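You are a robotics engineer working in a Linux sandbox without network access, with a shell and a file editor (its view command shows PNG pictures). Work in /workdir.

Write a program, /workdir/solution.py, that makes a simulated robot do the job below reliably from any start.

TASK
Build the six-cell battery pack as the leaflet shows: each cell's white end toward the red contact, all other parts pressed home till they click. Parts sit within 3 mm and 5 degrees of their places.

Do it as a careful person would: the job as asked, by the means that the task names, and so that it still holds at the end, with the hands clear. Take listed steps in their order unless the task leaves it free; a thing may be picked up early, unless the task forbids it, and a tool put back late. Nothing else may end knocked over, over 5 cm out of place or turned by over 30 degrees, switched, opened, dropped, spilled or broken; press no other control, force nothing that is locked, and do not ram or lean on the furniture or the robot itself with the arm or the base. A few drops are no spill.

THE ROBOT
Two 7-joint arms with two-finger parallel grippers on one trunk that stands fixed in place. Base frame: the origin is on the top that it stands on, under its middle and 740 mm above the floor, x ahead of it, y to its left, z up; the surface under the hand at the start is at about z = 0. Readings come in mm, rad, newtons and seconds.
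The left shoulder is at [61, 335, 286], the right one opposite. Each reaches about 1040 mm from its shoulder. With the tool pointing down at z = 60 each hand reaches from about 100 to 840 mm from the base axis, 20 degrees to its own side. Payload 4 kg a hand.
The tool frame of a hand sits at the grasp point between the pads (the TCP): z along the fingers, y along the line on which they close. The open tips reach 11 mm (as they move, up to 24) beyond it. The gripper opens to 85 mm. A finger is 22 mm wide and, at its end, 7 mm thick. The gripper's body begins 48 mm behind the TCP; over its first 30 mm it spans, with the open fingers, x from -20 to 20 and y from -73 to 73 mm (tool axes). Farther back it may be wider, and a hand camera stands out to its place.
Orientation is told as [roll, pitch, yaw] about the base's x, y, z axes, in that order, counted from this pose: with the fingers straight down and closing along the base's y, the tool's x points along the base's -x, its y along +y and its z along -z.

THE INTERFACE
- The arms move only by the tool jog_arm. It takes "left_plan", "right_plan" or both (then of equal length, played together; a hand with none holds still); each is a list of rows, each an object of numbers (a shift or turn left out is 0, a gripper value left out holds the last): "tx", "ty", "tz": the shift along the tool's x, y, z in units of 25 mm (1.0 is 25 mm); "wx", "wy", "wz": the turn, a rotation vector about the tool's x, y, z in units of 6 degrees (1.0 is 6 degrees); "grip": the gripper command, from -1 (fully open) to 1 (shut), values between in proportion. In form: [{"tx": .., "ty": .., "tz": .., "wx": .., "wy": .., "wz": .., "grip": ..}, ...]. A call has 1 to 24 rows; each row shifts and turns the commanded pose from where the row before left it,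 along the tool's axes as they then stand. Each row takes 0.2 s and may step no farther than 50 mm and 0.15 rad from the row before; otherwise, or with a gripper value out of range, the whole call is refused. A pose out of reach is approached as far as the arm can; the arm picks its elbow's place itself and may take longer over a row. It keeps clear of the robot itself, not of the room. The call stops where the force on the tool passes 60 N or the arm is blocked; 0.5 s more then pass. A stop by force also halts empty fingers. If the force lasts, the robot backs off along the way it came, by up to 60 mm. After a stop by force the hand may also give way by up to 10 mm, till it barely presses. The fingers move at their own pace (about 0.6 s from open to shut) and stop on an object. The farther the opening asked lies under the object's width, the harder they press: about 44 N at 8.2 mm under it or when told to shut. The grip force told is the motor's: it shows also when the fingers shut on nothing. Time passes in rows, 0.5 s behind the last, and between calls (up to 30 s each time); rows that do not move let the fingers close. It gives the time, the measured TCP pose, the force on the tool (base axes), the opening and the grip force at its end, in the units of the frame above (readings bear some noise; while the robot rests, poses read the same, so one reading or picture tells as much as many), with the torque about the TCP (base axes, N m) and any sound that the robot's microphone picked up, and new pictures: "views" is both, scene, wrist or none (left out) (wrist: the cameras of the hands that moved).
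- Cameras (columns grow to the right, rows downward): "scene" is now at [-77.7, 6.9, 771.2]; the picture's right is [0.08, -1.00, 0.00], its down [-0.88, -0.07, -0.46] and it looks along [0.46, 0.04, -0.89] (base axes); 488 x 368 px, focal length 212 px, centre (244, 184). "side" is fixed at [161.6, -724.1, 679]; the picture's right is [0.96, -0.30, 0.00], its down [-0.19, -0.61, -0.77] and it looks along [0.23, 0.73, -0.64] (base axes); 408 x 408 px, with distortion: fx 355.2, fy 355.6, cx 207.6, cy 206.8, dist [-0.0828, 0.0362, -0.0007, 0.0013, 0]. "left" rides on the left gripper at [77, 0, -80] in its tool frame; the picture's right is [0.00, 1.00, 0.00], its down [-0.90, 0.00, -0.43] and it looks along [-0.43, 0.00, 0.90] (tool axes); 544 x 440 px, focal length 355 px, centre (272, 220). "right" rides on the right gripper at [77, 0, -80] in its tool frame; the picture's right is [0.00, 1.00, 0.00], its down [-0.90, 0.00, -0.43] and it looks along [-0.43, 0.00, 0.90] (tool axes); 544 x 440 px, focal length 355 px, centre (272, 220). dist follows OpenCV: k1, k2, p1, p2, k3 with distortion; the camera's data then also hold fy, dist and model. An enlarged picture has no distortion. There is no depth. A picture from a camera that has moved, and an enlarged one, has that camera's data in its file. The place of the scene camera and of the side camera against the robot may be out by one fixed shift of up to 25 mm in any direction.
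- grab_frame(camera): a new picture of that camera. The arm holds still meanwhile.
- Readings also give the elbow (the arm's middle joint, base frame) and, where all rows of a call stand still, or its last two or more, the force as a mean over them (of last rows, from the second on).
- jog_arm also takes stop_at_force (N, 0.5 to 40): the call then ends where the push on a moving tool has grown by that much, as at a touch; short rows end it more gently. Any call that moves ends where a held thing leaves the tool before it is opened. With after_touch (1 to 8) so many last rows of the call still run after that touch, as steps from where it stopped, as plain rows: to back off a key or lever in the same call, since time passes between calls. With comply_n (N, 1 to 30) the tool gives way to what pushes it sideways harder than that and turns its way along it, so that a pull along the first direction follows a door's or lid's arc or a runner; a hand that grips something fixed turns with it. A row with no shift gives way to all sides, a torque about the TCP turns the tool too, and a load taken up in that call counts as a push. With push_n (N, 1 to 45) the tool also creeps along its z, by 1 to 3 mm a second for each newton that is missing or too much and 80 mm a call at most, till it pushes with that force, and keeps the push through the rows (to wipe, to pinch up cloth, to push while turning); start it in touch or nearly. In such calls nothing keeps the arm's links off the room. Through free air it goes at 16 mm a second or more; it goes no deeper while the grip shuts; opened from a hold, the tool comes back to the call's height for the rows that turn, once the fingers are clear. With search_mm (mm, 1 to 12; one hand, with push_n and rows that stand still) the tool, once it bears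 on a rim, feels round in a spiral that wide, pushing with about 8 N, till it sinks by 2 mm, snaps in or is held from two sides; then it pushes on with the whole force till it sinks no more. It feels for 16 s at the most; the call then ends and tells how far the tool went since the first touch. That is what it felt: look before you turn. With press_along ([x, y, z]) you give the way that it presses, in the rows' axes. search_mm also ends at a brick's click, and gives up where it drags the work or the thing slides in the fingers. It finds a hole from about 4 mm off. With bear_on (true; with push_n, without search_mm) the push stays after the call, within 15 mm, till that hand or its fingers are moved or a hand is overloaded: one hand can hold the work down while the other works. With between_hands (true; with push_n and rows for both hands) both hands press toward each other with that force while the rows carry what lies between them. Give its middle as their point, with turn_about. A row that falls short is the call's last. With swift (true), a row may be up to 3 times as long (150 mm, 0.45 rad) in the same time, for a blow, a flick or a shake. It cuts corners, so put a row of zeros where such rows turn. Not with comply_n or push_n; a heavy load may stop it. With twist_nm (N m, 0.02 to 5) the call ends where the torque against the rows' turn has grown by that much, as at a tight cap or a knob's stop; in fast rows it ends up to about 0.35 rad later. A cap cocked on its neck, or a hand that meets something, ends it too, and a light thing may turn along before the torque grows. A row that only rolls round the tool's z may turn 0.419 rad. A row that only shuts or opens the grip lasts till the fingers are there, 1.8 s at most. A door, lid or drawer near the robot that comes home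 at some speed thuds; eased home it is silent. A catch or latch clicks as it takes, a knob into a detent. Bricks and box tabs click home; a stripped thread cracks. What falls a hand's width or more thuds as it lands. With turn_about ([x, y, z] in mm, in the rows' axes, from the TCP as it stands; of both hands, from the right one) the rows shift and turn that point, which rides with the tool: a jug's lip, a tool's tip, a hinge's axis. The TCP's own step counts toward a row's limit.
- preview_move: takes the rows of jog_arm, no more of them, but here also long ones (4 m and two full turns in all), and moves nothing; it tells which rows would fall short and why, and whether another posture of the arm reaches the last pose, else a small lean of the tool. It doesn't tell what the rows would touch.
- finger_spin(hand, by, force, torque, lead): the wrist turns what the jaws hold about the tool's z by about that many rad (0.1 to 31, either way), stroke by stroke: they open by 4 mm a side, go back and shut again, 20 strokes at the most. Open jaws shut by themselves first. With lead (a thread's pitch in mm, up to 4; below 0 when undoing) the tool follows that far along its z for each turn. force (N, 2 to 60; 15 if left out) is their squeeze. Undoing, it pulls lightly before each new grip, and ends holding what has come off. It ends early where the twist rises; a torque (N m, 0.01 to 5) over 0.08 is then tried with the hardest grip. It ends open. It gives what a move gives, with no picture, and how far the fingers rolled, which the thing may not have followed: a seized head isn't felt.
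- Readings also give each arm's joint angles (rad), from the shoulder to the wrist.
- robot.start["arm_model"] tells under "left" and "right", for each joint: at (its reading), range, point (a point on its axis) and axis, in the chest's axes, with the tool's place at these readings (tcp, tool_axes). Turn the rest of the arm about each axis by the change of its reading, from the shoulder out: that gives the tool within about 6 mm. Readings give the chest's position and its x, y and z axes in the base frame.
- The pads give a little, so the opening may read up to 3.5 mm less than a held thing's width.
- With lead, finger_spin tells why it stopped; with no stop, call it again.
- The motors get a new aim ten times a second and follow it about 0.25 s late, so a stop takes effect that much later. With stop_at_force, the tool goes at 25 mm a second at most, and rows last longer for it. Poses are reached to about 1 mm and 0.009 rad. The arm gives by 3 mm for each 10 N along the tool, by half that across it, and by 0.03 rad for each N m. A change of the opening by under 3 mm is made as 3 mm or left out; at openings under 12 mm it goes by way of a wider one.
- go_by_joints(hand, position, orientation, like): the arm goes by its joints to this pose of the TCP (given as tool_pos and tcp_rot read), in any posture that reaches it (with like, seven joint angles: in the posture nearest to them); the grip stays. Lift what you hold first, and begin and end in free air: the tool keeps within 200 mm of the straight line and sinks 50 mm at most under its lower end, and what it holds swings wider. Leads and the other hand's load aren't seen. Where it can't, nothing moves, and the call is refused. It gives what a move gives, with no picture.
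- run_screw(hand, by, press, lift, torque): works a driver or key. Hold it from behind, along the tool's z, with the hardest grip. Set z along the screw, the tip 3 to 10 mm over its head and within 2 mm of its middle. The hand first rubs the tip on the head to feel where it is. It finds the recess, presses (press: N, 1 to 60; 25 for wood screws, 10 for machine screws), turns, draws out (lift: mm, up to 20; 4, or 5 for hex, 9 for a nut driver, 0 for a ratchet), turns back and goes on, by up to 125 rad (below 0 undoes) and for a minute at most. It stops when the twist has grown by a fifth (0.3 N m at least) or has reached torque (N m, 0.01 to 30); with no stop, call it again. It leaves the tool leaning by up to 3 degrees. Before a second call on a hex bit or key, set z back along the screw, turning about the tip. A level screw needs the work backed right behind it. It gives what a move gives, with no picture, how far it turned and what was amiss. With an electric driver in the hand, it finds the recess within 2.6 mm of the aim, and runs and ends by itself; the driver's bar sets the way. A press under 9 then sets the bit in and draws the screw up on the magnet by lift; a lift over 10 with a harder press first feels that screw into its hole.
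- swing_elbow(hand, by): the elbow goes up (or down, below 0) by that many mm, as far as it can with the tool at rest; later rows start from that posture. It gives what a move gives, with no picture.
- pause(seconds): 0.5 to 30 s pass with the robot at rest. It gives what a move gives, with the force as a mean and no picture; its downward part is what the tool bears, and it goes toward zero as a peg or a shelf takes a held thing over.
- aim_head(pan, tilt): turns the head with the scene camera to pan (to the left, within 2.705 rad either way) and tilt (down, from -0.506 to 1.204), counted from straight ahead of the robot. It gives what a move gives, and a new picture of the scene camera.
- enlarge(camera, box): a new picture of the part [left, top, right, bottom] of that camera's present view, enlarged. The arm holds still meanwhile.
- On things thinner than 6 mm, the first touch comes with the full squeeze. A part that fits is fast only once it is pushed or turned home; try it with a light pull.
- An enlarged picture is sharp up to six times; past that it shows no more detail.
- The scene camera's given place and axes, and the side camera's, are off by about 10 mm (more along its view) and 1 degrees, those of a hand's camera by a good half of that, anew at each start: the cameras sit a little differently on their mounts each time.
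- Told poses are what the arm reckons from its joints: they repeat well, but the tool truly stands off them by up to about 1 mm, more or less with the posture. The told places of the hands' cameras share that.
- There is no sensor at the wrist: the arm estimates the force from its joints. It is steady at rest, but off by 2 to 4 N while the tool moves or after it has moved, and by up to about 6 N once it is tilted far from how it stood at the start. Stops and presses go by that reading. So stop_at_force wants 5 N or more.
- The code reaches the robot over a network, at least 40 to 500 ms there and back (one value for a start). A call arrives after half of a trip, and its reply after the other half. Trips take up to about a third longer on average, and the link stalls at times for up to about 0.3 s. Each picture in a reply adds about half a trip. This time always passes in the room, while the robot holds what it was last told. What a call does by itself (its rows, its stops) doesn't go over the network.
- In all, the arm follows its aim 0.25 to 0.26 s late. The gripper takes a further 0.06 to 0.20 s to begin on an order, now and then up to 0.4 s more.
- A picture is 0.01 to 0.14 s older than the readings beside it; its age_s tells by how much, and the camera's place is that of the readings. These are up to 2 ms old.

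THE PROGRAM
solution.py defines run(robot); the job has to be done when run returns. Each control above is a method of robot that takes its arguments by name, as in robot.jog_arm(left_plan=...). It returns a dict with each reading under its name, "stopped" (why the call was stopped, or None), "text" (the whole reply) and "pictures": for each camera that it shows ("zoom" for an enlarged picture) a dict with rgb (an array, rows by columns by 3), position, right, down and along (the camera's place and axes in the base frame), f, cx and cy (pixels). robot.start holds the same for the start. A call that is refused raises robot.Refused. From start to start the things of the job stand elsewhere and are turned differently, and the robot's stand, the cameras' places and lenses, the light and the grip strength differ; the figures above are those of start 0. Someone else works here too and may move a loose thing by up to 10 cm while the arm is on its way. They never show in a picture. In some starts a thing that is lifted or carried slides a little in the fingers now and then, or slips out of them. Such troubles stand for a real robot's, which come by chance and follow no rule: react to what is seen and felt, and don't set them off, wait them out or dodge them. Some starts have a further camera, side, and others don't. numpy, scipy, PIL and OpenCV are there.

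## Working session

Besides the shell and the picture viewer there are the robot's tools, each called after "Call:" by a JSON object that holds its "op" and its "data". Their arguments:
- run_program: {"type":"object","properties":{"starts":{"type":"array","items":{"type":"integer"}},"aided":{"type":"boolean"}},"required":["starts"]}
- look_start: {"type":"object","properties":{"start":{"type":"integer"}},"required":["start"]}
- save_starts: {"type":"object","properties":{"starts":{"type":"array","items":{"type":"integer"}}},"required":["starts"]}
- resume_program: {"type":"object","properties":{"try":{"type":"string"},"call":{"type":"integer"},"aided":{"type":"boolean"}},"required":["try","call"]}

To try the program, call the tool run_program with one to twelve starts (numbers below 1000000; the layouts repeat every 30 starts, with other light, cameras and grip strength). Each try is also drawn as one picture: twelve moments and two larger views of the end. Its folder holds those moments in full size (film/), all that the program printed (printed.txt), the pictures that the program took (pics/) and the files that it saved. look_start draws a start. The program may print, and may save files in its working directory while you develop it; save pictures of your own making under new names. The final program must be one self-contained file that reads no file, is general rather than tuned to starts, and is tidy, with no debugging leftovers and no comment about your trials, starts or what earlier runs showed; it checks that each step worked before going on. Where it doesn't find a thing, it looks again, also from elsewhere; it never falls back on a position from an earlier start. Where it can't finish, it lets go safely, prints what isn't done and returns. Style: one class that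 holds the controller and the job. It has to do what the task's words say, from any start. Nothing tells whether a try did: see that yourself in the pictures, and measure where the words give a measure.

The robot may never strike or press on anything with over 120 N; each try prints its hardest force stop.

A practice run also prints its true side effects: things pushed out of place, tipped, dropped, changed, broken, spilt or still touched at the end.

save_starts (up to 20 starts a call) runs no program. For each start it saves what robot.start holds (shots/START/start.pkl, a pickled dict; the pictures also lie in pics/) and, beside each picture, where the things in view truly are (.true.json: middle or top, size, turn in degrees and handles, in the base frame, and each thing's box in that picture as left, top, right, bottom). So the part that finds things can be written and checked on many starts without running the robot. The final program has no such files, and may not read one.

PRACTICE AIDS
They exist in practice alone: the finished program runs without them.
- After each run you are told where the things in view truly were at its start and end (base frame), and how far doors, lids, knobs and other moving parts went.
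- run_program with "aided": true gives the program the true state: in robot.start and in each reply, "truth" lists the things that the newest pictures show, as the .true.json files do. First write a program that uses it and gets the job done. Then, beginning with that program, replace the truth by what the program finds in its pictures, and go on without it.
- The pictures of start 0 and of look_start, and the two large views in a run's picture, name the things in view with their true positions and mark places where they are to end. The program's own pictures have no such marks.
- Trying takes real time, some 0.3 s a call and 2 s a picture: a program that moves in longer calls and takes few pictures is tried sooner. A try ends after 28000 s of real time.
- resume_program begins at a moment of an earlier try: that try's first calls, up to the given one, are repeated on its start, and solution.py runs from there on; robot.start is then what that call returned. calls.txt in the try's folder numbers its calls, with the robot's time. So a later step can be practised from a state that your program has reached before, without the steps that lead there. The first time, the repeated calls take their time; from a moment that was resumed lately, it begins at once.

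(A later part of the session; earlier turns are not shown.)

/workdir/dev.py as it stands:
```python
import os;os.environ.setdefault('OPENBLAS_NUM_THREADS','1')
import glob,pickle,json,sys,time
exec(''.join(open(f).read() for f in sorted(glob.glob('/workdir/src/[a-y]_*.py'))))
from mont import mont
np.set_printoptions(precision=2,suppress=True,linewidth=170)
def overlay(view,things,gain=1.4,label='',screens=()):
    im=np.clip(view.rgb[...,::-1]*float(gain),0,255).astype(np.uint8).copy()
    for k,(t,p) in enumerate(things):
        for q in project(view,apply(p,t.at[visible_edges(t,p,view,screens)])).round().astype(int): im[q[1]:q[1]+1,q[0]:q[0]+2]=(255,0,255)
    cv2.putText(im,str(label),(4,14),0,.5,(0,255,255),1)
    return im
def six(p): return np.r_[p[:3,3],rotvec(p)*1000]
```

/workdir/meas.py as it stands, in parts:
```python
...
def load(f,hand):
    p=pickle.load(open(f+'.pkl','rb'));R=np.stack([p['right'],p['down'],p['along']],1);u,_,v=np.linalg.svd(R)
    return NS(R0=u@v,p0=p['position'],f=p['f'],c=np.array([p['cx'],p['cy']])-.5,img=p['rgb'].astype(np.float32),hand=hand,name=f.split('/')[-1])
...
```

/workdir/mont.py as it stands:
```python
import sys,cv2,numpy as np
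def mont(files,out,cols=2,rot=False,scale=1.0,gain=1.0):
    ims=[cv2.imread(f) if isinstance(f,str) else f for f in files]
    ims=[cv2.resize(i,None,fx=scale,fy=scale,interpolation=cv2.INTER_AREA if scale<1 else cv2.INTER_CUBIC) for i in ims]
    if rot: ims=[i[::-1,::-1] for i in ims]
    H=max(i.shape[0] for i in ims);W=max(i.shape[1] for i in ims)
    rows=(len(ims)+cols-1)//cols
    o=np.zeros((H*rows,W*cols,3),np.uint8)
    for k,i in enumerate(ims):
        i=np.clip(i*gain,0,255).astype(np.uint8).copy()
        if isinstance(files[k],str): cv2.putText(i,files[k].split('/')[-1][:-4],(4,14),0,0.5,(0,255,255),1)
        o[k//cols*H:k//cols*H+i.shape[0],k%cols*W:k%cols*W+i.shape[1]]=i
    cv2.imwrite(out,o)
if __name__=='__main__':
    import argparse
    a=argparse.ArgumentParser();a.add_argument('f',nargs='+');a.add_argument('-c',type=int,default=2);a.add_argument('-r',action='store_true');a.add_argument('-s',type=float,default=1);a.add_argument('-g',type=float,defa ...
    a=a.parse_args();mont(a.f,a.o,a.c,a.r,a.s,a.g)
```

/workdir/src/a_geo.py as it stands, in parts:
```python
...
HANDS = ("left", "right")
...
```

```bash
cd /workdir; grep -v ' cmd ' runs/015_start1/log.txt | sed -n 2,26p | cut -c1-200; echo; sed -n '9,$p' runs/015_start4/log.txt | cut -c1-190 | head -130 | awk '!/ cmd / || /push|heard|stop|block/'
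```

```text
  28.6   35 PART 0 red bridge
  51.5   42    travel l [280. 500. 320.] tilt 0 q [-0.7 -0.1  0.   1.9  0.   1.3 -1.1] roll -1.1 err [1.  0.3]
  53.8   43    travel r [ 533. -285.   72.] tilt 0 q [-0.1  0.7 -0.3  1.7  0.3  0.8  1.4] roll 1.7 err [1.6 0.2]
  59.4   46    travel r [ 548. -307.   45.] tilt 0 q [ 0.3  0.8  0.5  1.7 -0.5  0.8 -0.7] roll -1.1 err [1.1 0.5]
  59.4   47   locate True [ 532.1 -277.6    3.    32.7   85.6  -32.7] moved [  0.8 179.1] [np.float32(0.57), np.float32(0.79), np.float32(0.57), np.float32(0.82), np.float32(0.68), np.float32(0.78)] l
  59.4   47   examine True 
  59.4   52  PICK right w 19.0 cost 0.9 tilt 0 tip [1.9 0.  0. ] appr [1. 0. 0.]
  68.1   55    travel r [ 532. -278.   65.] tilt 0 q [ 0.6  0.8  0.8  1.8 -0.7  0.9 -1.8] roll -2.4 err [1.2 0.4]
  68.1   56   refit r [ 0.2  0.7 -1.1] [-0.  0. -0.] [np.float32(0.87)] o002_00bri_refit
  70.8   57    creep r True [ 0.9 -0.4 -0.2 -0.2  0.1 -0.3]
  73.0   58    settle r [1.  0.4] -> [-0.  -0.2 -0.2  0.2 -0.2  0.1]
  74.9   59    creep r True [ 0.   0.1 -0.6  0.2 -0.2  0.2]
  76.0   59    settle r [0.6 0.3] -> [ 0.3 -0.4  0.3 -0.2  0.1 -0.3]
  77.3   60   took r 18.9
  78.9   62   hold r w 19.0 moved [-0.8 -0.2  0.4] [-0.1 -0.3  0.1] [np.float32(0.87), np.float32(0.89), np.float32(0.9)] o003_00bri_hold
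  78.9   63  HANDOVER from right w 52.4 cost 3.7 tip [-0.   0.   2.5] at [ 320. -160.   80.]
  86.3   69    travel r [ 325. -175.   96.] tilt 45 q [-0.3  0.7 -0.2  2.3 -0.9  0.8  1.2] roll 1.3 err [1.2 0.6]
  90.8   72    travel l [ 308. -112.  128.] tilt 45 q [ 0.1  0.9 -1.2  2.3 -0.8 -0.6 -1.7] roll -0.2 err [1.6 0.3]
  90.8   72   hold r w 19.0 moved [-0.1 -0.1  0.2] [-0.1  0.   0.1] [np.float32(0.89), np.float32(0.91), np.float32(0.88)] o004_00bri_hold
  90.8   73   FAILED refit it is not where it was [np.float32(0.33)] o005_00bri_refitX
  90.8   73 MISHAP Mishap('it is not where it was') 
  90.8   75  HANDOVER from right w 52.4 cost 3.7 tip [-0.   0.   2.5] at [ 320. -160.   80.]
  98.2   80    travel l [280. 500. 320.] tilt 0 q [-0.8 -0.1 -0.1  1.9 -0.   1.3 -1.1] roll -1.1 err [1.6 0.5]
  99.3   81    travel r [ 325. -175.   96.] tilt 45 q [-0.3  0.7 -0.2  2.3 -0.9  0.8  1.2] roll 1.3 err [0.7 0.3]
 104.2   84    travel l [ 308. -114.  127.] tilt 45 q [ 0.1  0.9 -1.1  2.3 -0.7 -0.6 -1.8] roll -0.2 err [3.3 0.3]

  23.7   34 bench [('tray', [420.0, -34.0, -0.0]), ('rail', [527.0, -467.0, 0.0]), ('leaflet', [666.0, -37.0, 0.0]), ('lid', [284.0, 28.0, 0.0]), ('cell', [339.0, 228.0, 17.0]), ('cell', [34
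  23.7   34 PART 0 red bridge
  45.1   42    travel r [ 280. -500.  320.] tilt 0 q [ 1.8  0.1  2.6  1.9 -0.1  1.3  1.2] roll 1.0 err [1.7 0.2]
  48.5   43    travel l [208. -56.  72.] tilt 0 q [ 0.7  0.7 -0.7  1.9  0.7  0.8 -2.2] roll -1.6 err [2.  0.1]
  50.6   45    travel l [231. -25.  45.] tilt 0 q [ 0.8  0.7 -0.5  2.   0.6  0.6 -2.7] roll -2.2 err [0.6 0.4]
  50.6   45   locate True [ 214.   -53.5    5.1 -111.4   30.2  106.2] moved [2.6 8.5] [np.float32(0.61), np.float32(0.63), np.float32(0.63), np.float32(0.58), np.float32(0.62), np.float32(0.
  50.6   45   examine True 
  50.6   50  PICK left w 19.0 cost 0.5 tilt 3 tip [1.9 0.  0. ] appr [1. 0. 0.]
  61.9   55    travel l [211. -54.  68.] tilt 3 q [ 0.5  1.  -1.2  1.9  1.1  1.1 -0.1] roll 0.8 err [1.  0.3]
  61.9   55   refit l [ 0.   0.4 -2.4] [-0.1  0.1  0.2] [np.float32(0.79)] o002_00bri_refit
  63.9   56      cmd l 6 {'stop_at_force': 8} [211.4, -53.7, 38.4] F [0.2, 0.0, 1.5] w 25.2 
  63.9   56    creep l True [ 0.9  0.5  0.7 -0.1  0.3 -0.1]
  67.1   58    settle l [1.2 0.3] -> [-0.2  0.2 -0.4 -0.3  0.  -0.2]
  68.7   58      cmd l 5 {'stop_at_force': 8} [213.7, -53.2, 25.2] F [1.0, -0.1, 2.2] w 25.2 
  68.7   58    creep l True [-0.4 -0.7 -0.   0.2 -0.1  0.3]
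  69.5   59    settle l [0.8 0.3] -> [ 0.2  0.5 -0.1  0.1 -0.1 -0.2]
  70.9   59   took l 18.8
  72.3   61   hold l w 19.0 moved [-0.4  0.3  1.2] [-0.7  1.  -0.4] [np.float32(0.87), np.float32(0.86), np.float32(0.86)] o003_00bri_hold
  72.3   63  HANDOVER from left w 52.4 cost 3.7 tip [-0.   0.   2.5] at [ 320. -160.   80.]
  79.0   67    travel l [ 316. -144.   97.] tilt 45 q [ 0.1  1.3 -1.4  2.2  2.3  1.  -2.9] roll 1.4 err [0.7 0.3]
  82.4   70    travel r [ 333. -206.  129.] tilt 44 q [ 2.4 -0.6  2.5  2.2 -0.5  0.8 -0.7] roll -0.4 err [0.9 0.5]
  82.4   70   hold l w 19.0 moved [ 0.1  0.  -0.1] [-0.7  0.2 -0. ] [np.float32(0.92), np.float32(0.92), np.float32(0.92)] o004_00bri_hold
  82.4   71   refit r [1.2 2.3 0.5] [-0.5 -0.6  0.1] [np.float32(0.91)] o005_00bri_refit
  84.8   72      cmd r 7 {'stop_at_force': 8} [328.6, -182.4, 108.0] F [2.0, 2.5, -0.7] w 58.8 
  84.8   72    creep r True [ 0.1 -0.2 -0.1  0.2 -0.1 -0.2]
  84.8   72    settle r [0.2 0.3] -> [ 0.1 -0.2 -0.1  0.2 -0.1 -0.2]
  86.4   73      cmd r 5 {'stop_at_force': 8} [326.7, -173.1, 97.9] F [3.2, 2.0, -0.4] w 58.8 
  86.4   73    creep r True [ 0.1 -0.7 -0.3  0.2 -0.1 -0.2]
  87.2   74    settle r [0.8 0.3] -> [-0.4  0.1 -0.1 -0.3  0.1  0.2]
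  88.7   75   took r 52.4
  99.9   82    travel l [280. 500. 320.] tilt 0 q [-1.4  1.1 -2.3  1.9  0.8  2.1  3. ] roll -1.8 err [1.2 0.4]
  99.9   82   hold r w 52.5 moved [-0.3  0.2  0.4] [-0.2  0.  -0.2] [np.float32(0.77), np.float32(0.76), np.float32(0.77)] o006_00bri_hold
  99.9   82  INSERT right
 103.1   84    travel r [ 421. -142.   78.] tilt 0 q [ 3.1 -0.7  2.4  2.   0.7  0.7 -2.7] roll -2.1 err [1.  0.3]
 103.1   85   hold r w 52.5 moved [-0. -0. -0.] [-0.1  0.3 -0.1] [np.float32(0.87), np.float32(0.87), np.float32(0.87)] o007_00bri_hold
 103.1   85   sight r [ 0.3  0.5 -0.9] [-0.1 -0.  -0. ] [np.float32(0.94)] o008_00bri_sight
 104.3   86    settle r [0.7 0.2] -> [ 1.1  0.5 -0.5  0.2  0.1 -0. ]
 106.0   87      cmd r 5 {'stop_at_force': 8} [420.9, -141.2, 55.4] F [0.9, 0.0, -0.2] w 52.4 
 106.0   87    creep r True [-0.9 -0.1 -0.1 -0.3  0.1 -0.1]
 109.9   89    settle r [0.9 0.3] -> [ 0.4  0.4 -0.4  0.2  0.2  0.4]
 111.8   91      cmd r 6 {'stop_at_force': 8} [421.4, -142.5, 46.1] F [-0.3, -0.9, 2.8] w 52.4 
 111.8   91    creep r True [ 0.4 -0.6 -1.3 -0.1 -0.3 -0.1]
 113.6   92      cmd r 6 {'push_n': 18} [420.9, -142.1, 45.0] F [-2.3, -2.9, 17.9] w 52.4  heard: snap
 117.4   94   inserted, click True
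 117.4   95   sight r [ 0.5  0.6 -0.9] [-0.   0.2  0. ] [np.float32(0.87)] o009_00bri_sight
 117.4   95   offset [0.3 2. ] [ 0.3  0.   0.1 -0.1 -2.   0.3] [np.float32(0.87), np.float32(0.89), np.float32(0.8)] o010_00bri_offset
 117.4   95 PART 1 blue bridge
 121.0   96    travel r [ 269. -316.   93.] tilt 15 q [ 2.1 -0.8  1.8  2.4  0.8  0.9 -1.6] roll -0.4 err [0.7 0.2]
 124.5   98    travel r [ 297. -319.   67.] tilt 15 q [ 2.5 -1.   1.7  2.4  1.1  1.3 -0.5] roll 0.4 err [1.4 0.5]
 124.5   99   locate True [ 289.  -332.1    3.1   62.6   73.3  -62.6] moved [1.3 2.7] [np.float32(0.86), np.float32(0.71), np.float32(0.86), np.float32(0.72), np.float32(0.86), np.float32(0.
 124.5   99   examine True 
 124.5  104  PICK left w 19.0 cost 3.3 tilt 0 tip [1.9 0.  0. ] appr [1. 0. 0.]
 133.3  107    travel r [ 280. -500.  320.] tilt 0 q [ 1.1 -0.6  1.1  1.9  0.5  1.5 -1.2] roll -0.4 err [2.2 0.5]
 140.8  110    travel l [ 289. -332.   66.] tilt 0 q [ 1.2  1.2  0.   0.6 -0.   1.4 -1.4] roll -1.4 err [1.3 0.2]
 140.8  111   refit l [-1.4 -1.  -0.7] [ 0.  -0.   0.1] [np.float32(0.88)] o012_01bri_refit
 143.0  112      cmd l 6 {'stop_at_force': 8} [288.0, -333.4, 39.5] F [0.1, 0.1, 2.2] w 25.2 
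 143.0  112    creep l True [ 0.3  0.4 -0.6 -0.2  0.4 -0.2]
 146.2  113    settle l [0.8 0.5] -> [ 0.4  0.2 -0.   0.  -0.1 -0.2]
 147.8  114      cmd l 5 {'stop_at_force': 8} [287.3, -332.6, 25.0] F [1.6, -1.0, 1.3] w 25.2 
 147.8  114    creep l True [-0.2 -0.5 -0.1  0.  -0.1 -0.2]
 148.6  114    settle l [0.6 0.2] -> [-0.1  0.4 -0.7 -0.2  0.4  0.4]
 149.8  115   took l 18.8
 151.3  116   hold l w 19.0 moved [-0.1  0.3  0.2] [ 0.1 -0.4  0.2] [np.float32(0.85), np.float32(0.85), np.float32(0.85)] o013_01bri_hold
 151.3  118  HANDOVER from left w 52.4 cost 3.7 tip [-0.   0.   2.5] at [ 320. -160.   80.]
 156.7  122    travel l [ 316. -144.   97.] tilt 45 q [ 0.6  0.7 -0.5  2.2  0.1 -0.5 -1.2] roll 1.4 err [0.2 0.4]
 159.0  123    travel r [ 333. -207.  128.] tilt 45 q [ 2.1 -1.   1.9  2.2  0.3  0.7 -1.6] roll -0.4 err [1.2 0.4]
 159.0  124   hold l w 19.0 moved [-0.  0.  0.] [-0.1  0.  -0. ] [np.float32(0.9), np.float32(0.9), np.float32(0.9)] o014_01bri_hold
 159.0  125   refit r [1.2 2.4 0.6] [ 0.2 -0.5  0.3] [np.float32(0.89)] o015_01bri_refit
 161.4  126      cmd r 7 {'stop_at_force': 8} [328.7, -183.4, 106.9] F [2.3, 2.3, -0.6] w 59.2 
 161.4  126    creep r True [ 0.5 -0.2 -0.3  0.1  0.3  0. ]
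 164.6  129    settle r [0.6 0.4] -> [ 0.3 -0.4 -0.5 -0.2 -0.3 -0.1]
 166.2  130      cmd r 5 {'stop_at_force': 8} [325.3, -173.5, 97.6] F [2.5, 0.9, 0.0] w 59.2 
 166.2  130    creep r True [-0.3  0.4 -0.3 -0.3 -0.1  0.1]
 167.0  130    settle r [0.6 0.3] -> [0.5 0.2 0.7 0.4 0.2 0.1]
 168.5  131   took r 52.4
```

```bash
cd /workdir; python - <<'E'
from dev import *
s=pickle.load(open('shots/0/start.pkl','rb'))
for h in HANDS:
    m=s['arm_model'][h];print(h,type(m),list(m) if isinstance(m,dict) else '')
    print(json.dumps(m,default=lambda a:np.round(a,3).tolist())[:1500])
print([k for k in s])
E
head -1 runs/015_start4/log.txt | rev | cut -c1-130 | rev; grep bench runs/015_start*/log.txt | rev | cut -c1-110 | rev; python mont.py runs/015_start1/o005* runs/015_start1/o004* runs/015_start4/o005*  -c 3; python mont.py runs/015_start4/o001* -c 1 -o v/b.png
```

```text
left <class 'dict'> ['at', 'range', 'point', 'axis', 'slides', 'tcp', 'tool_axes']
{"at": [0.12706, 0.34959, -0.53285, 1.409, 0.1768, 1.43047, 2.48308], "range": [[-3.05433, 3.05433], [-2.19911, 2.19911], [-3.05433, 3.05433], [0.03491, 2.53073], [-3.05433, 3.05433], [-2.04204, 2.04204], [-3.05433, 3.05433]], "point": [[60.0, 330.0, -128.3], [60.7, 335.3, 0.0], [133.0, 332.5, 197.7], [200.7, 318.3, 396.5], [360.3, 187.1, 368.4], [443.2, 122.8, 353.6], [443.1, 122.7, 186.2]], "axis": [[0.0, 0.0, -1.0], [0.1267, 0.9919, 0.0], [0.3397, -0.0434, 0.9395], [0.5825, 0.794, -0.174], [0.7835, -0.6055, -0.1398], [0.6115, 0.7912, 0.0002], [0.0001, 0.0002, -1.0]], "slides": [false, false, false, false, false, false, false], "tcp": [443.1, 122.7, 44.1], "tool_axes": [[-1.0, -0.0005, -0.0001], [-0.0005, 1.0, 0.0002], [0.0001, 0.0002, -1.0]]}
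right <class 'dict'> ['at', 'range', 'point', 'axis', 'slides', 'tcp', 'tool_axes']
{"at": [0.35884, 0.54734, 0.89972, 1.50273, -0.43668, 1.30271, -2.55429], "range": [[-3.05433, 3.05433], [-2.19911, 2.19911], [-3.05433, 3.05433], [0.03491, 2.53073], [-3.05433, 3.05433], [-2.04204, 2.04204], [-3.05433, 3.05433]], "point": [[60.0, -330.0, -128.3], [61.9, -335.0, 0.0], [166.6, -302.6, 179.7], [271.7, -258.9, 356.7], [441.8, -364.8, 299.0], [527.0, -421.1, 270.9], [527.2, -420.9, 103.5]], "axis": [[0.0, 0.0, 1.0], [-0.3512, 0.9363, 0.0], [-0.4872, -0.1827, -0.854], [0.4078, 0.8171, -0.4075], [-0.8036, 0.533, 0.2647], [0.5529, 0.8333, 0.0004], [-0.0004, -0.0002, 1.0]], "slides": [false, false, false, false, false, false, false], "tcp": [527.2, -420.9, -38.6], "tool_axes": [[-1.0, -0.0016, -0.0004], [-0.0016, 1.0, 0.0002], [0.0004, 0.0002, -1.0]]}
['stopped', 'text', 't', 'left_tool_pos', 'left_tcp_rot', 'left_force', 'left_ft_torque', 'left_opening', 'left_finger_force', 'left_joint angles', 'left_elbow', 'right_tool_pos', 'right_tcp_rot', 'right_force', 'right_ft_torque', 'right_opening', 'right_finger_force', 'right_joint angles', 'right_elbow', 'chest position', 'chest axes', 'head pan, tilt', 'pictures', 'arm_model']bash: rev: command not found
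bash: rev: command not found
bash: rev: command not found
bash: rev: command not found
Traceback (most recent call last):
  File "/workdir/mont.py", line 17, in <module>
    a=a.parse_args();mont(a.f,a.o,a.c,a.r,a.s,a.g)
                     ~~~~^^^^^^^^^^^^^^^^^^^^^^^^^
  File "/workdir/mont.py", line 4, in mont
    ims=[cv2.resize(i,None,fx=scale,fy=scale,interpolation=cv2.INTER_AREA if scale<1 else cv2.INTER_CUBIC) for i in ims]
         ~~~~~~~~~~^^^^^^^^^^^^^^^^^^^^^^^^^^^^^^^^^^^^^^^^^^^^^^^^^^^^^^^^^^^^^^^^^^^^^^^^^^^^^^^^^^^^^^^
cv2.error: OpenCV(4.12.0) /io/opencv/modules/imgproc/src/resize.cpp:4208: error: (-215:Assertion failed) !ssize.empty() in function 'resize'

Traceback (most recent call last):
  File "/workdir/mont.py", line 17, in <module>
    a=a.parse_args();mont(a.f,a.o,a.c,a.r,a.s,a.g)
                     ~~~~^^^^^^^^^^^^^^^^^^^^^^^^^
  File "/workdir/mont.py", line 4, in mont
    ims=[cv2.resize(i,None,fx=scale,fy=scale,interpolation=cv2.INTER_AREA if scale<1 else cv2.INTER_CUBIC) for i in ims]
         ~~~~~~~~~~^^^^^^^^^^^^^^^^^^^^^^^^^^^^^^^^^^^^^^^^^^^^^^^^^^^^^^^^^^^^^^^^^^^^^^^^^^^^^^^^^^^^^^^
cv2.error: OpenCV(4.12.0) /io/opencv/modules/imgproc/src/resize.cpp:4208: error: (-215:Assertion failed) !ssize.empty() in function 'resize'
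```

View /workdir/v/a.png

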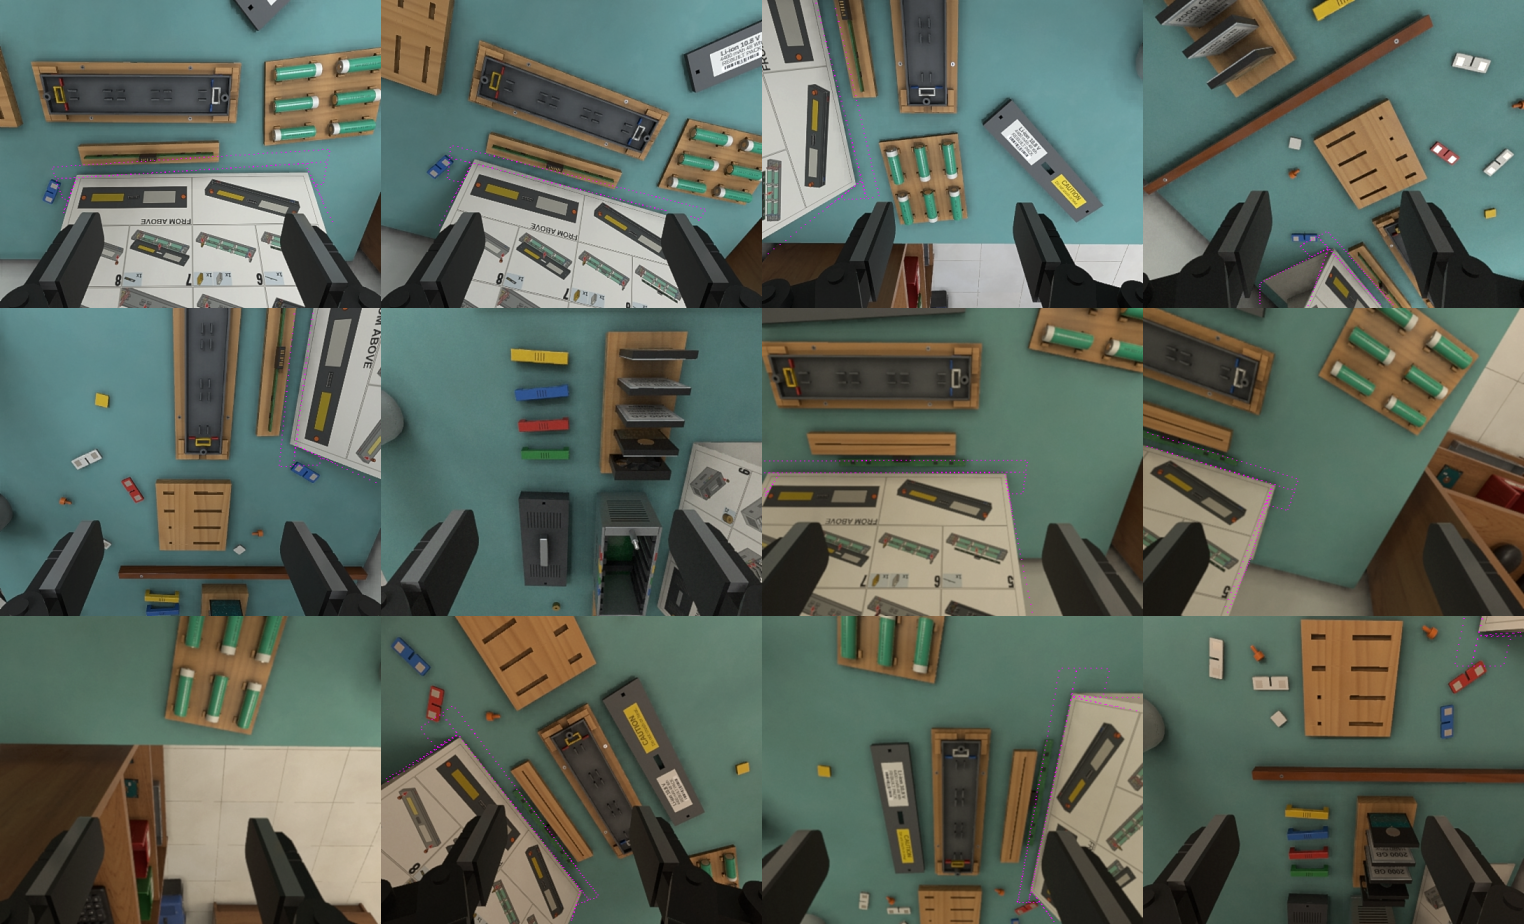

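View /workdir/v/b.png

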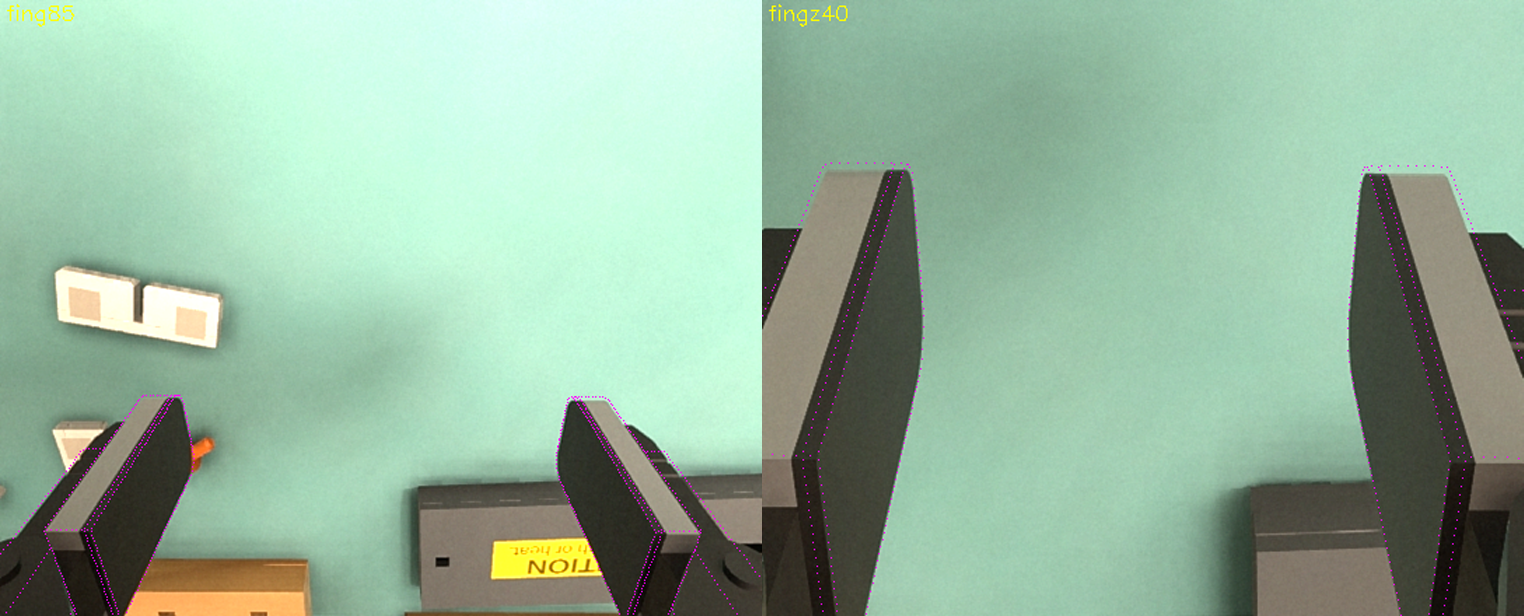

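```bash
cd /workdir; sed -i "s/a=a.parse_args();/a=a.parse_args();a.f=[f for f in a.f if f.endswith(('png','jpg'))];/" mont.py; grep -h bench runs/015_start*/log.txt | sed 's/.*\[array/[array/'; python mont.py runs/015_start1/o005* runs/015_start1/o004* runs/015_start4/o005* -c 3 -s .8; python mont.py runs/015_start4/o001* runs/015_start1/o001* -c 1 -s .8 -o v/b.png
```

```text
[array([-2.5, -5.4, -8.3, -0. ,  0.1,  0.5]), array([ 3.5,  2.7,  2.8,  0.8, -0.8,  0.4])]
[array([-3.7,  4.1,  3.2, -0.2,  0.7, -0.5]), array([-3.6,  0.1,  7.9,  0.5,  0.2,  0.2])]
```

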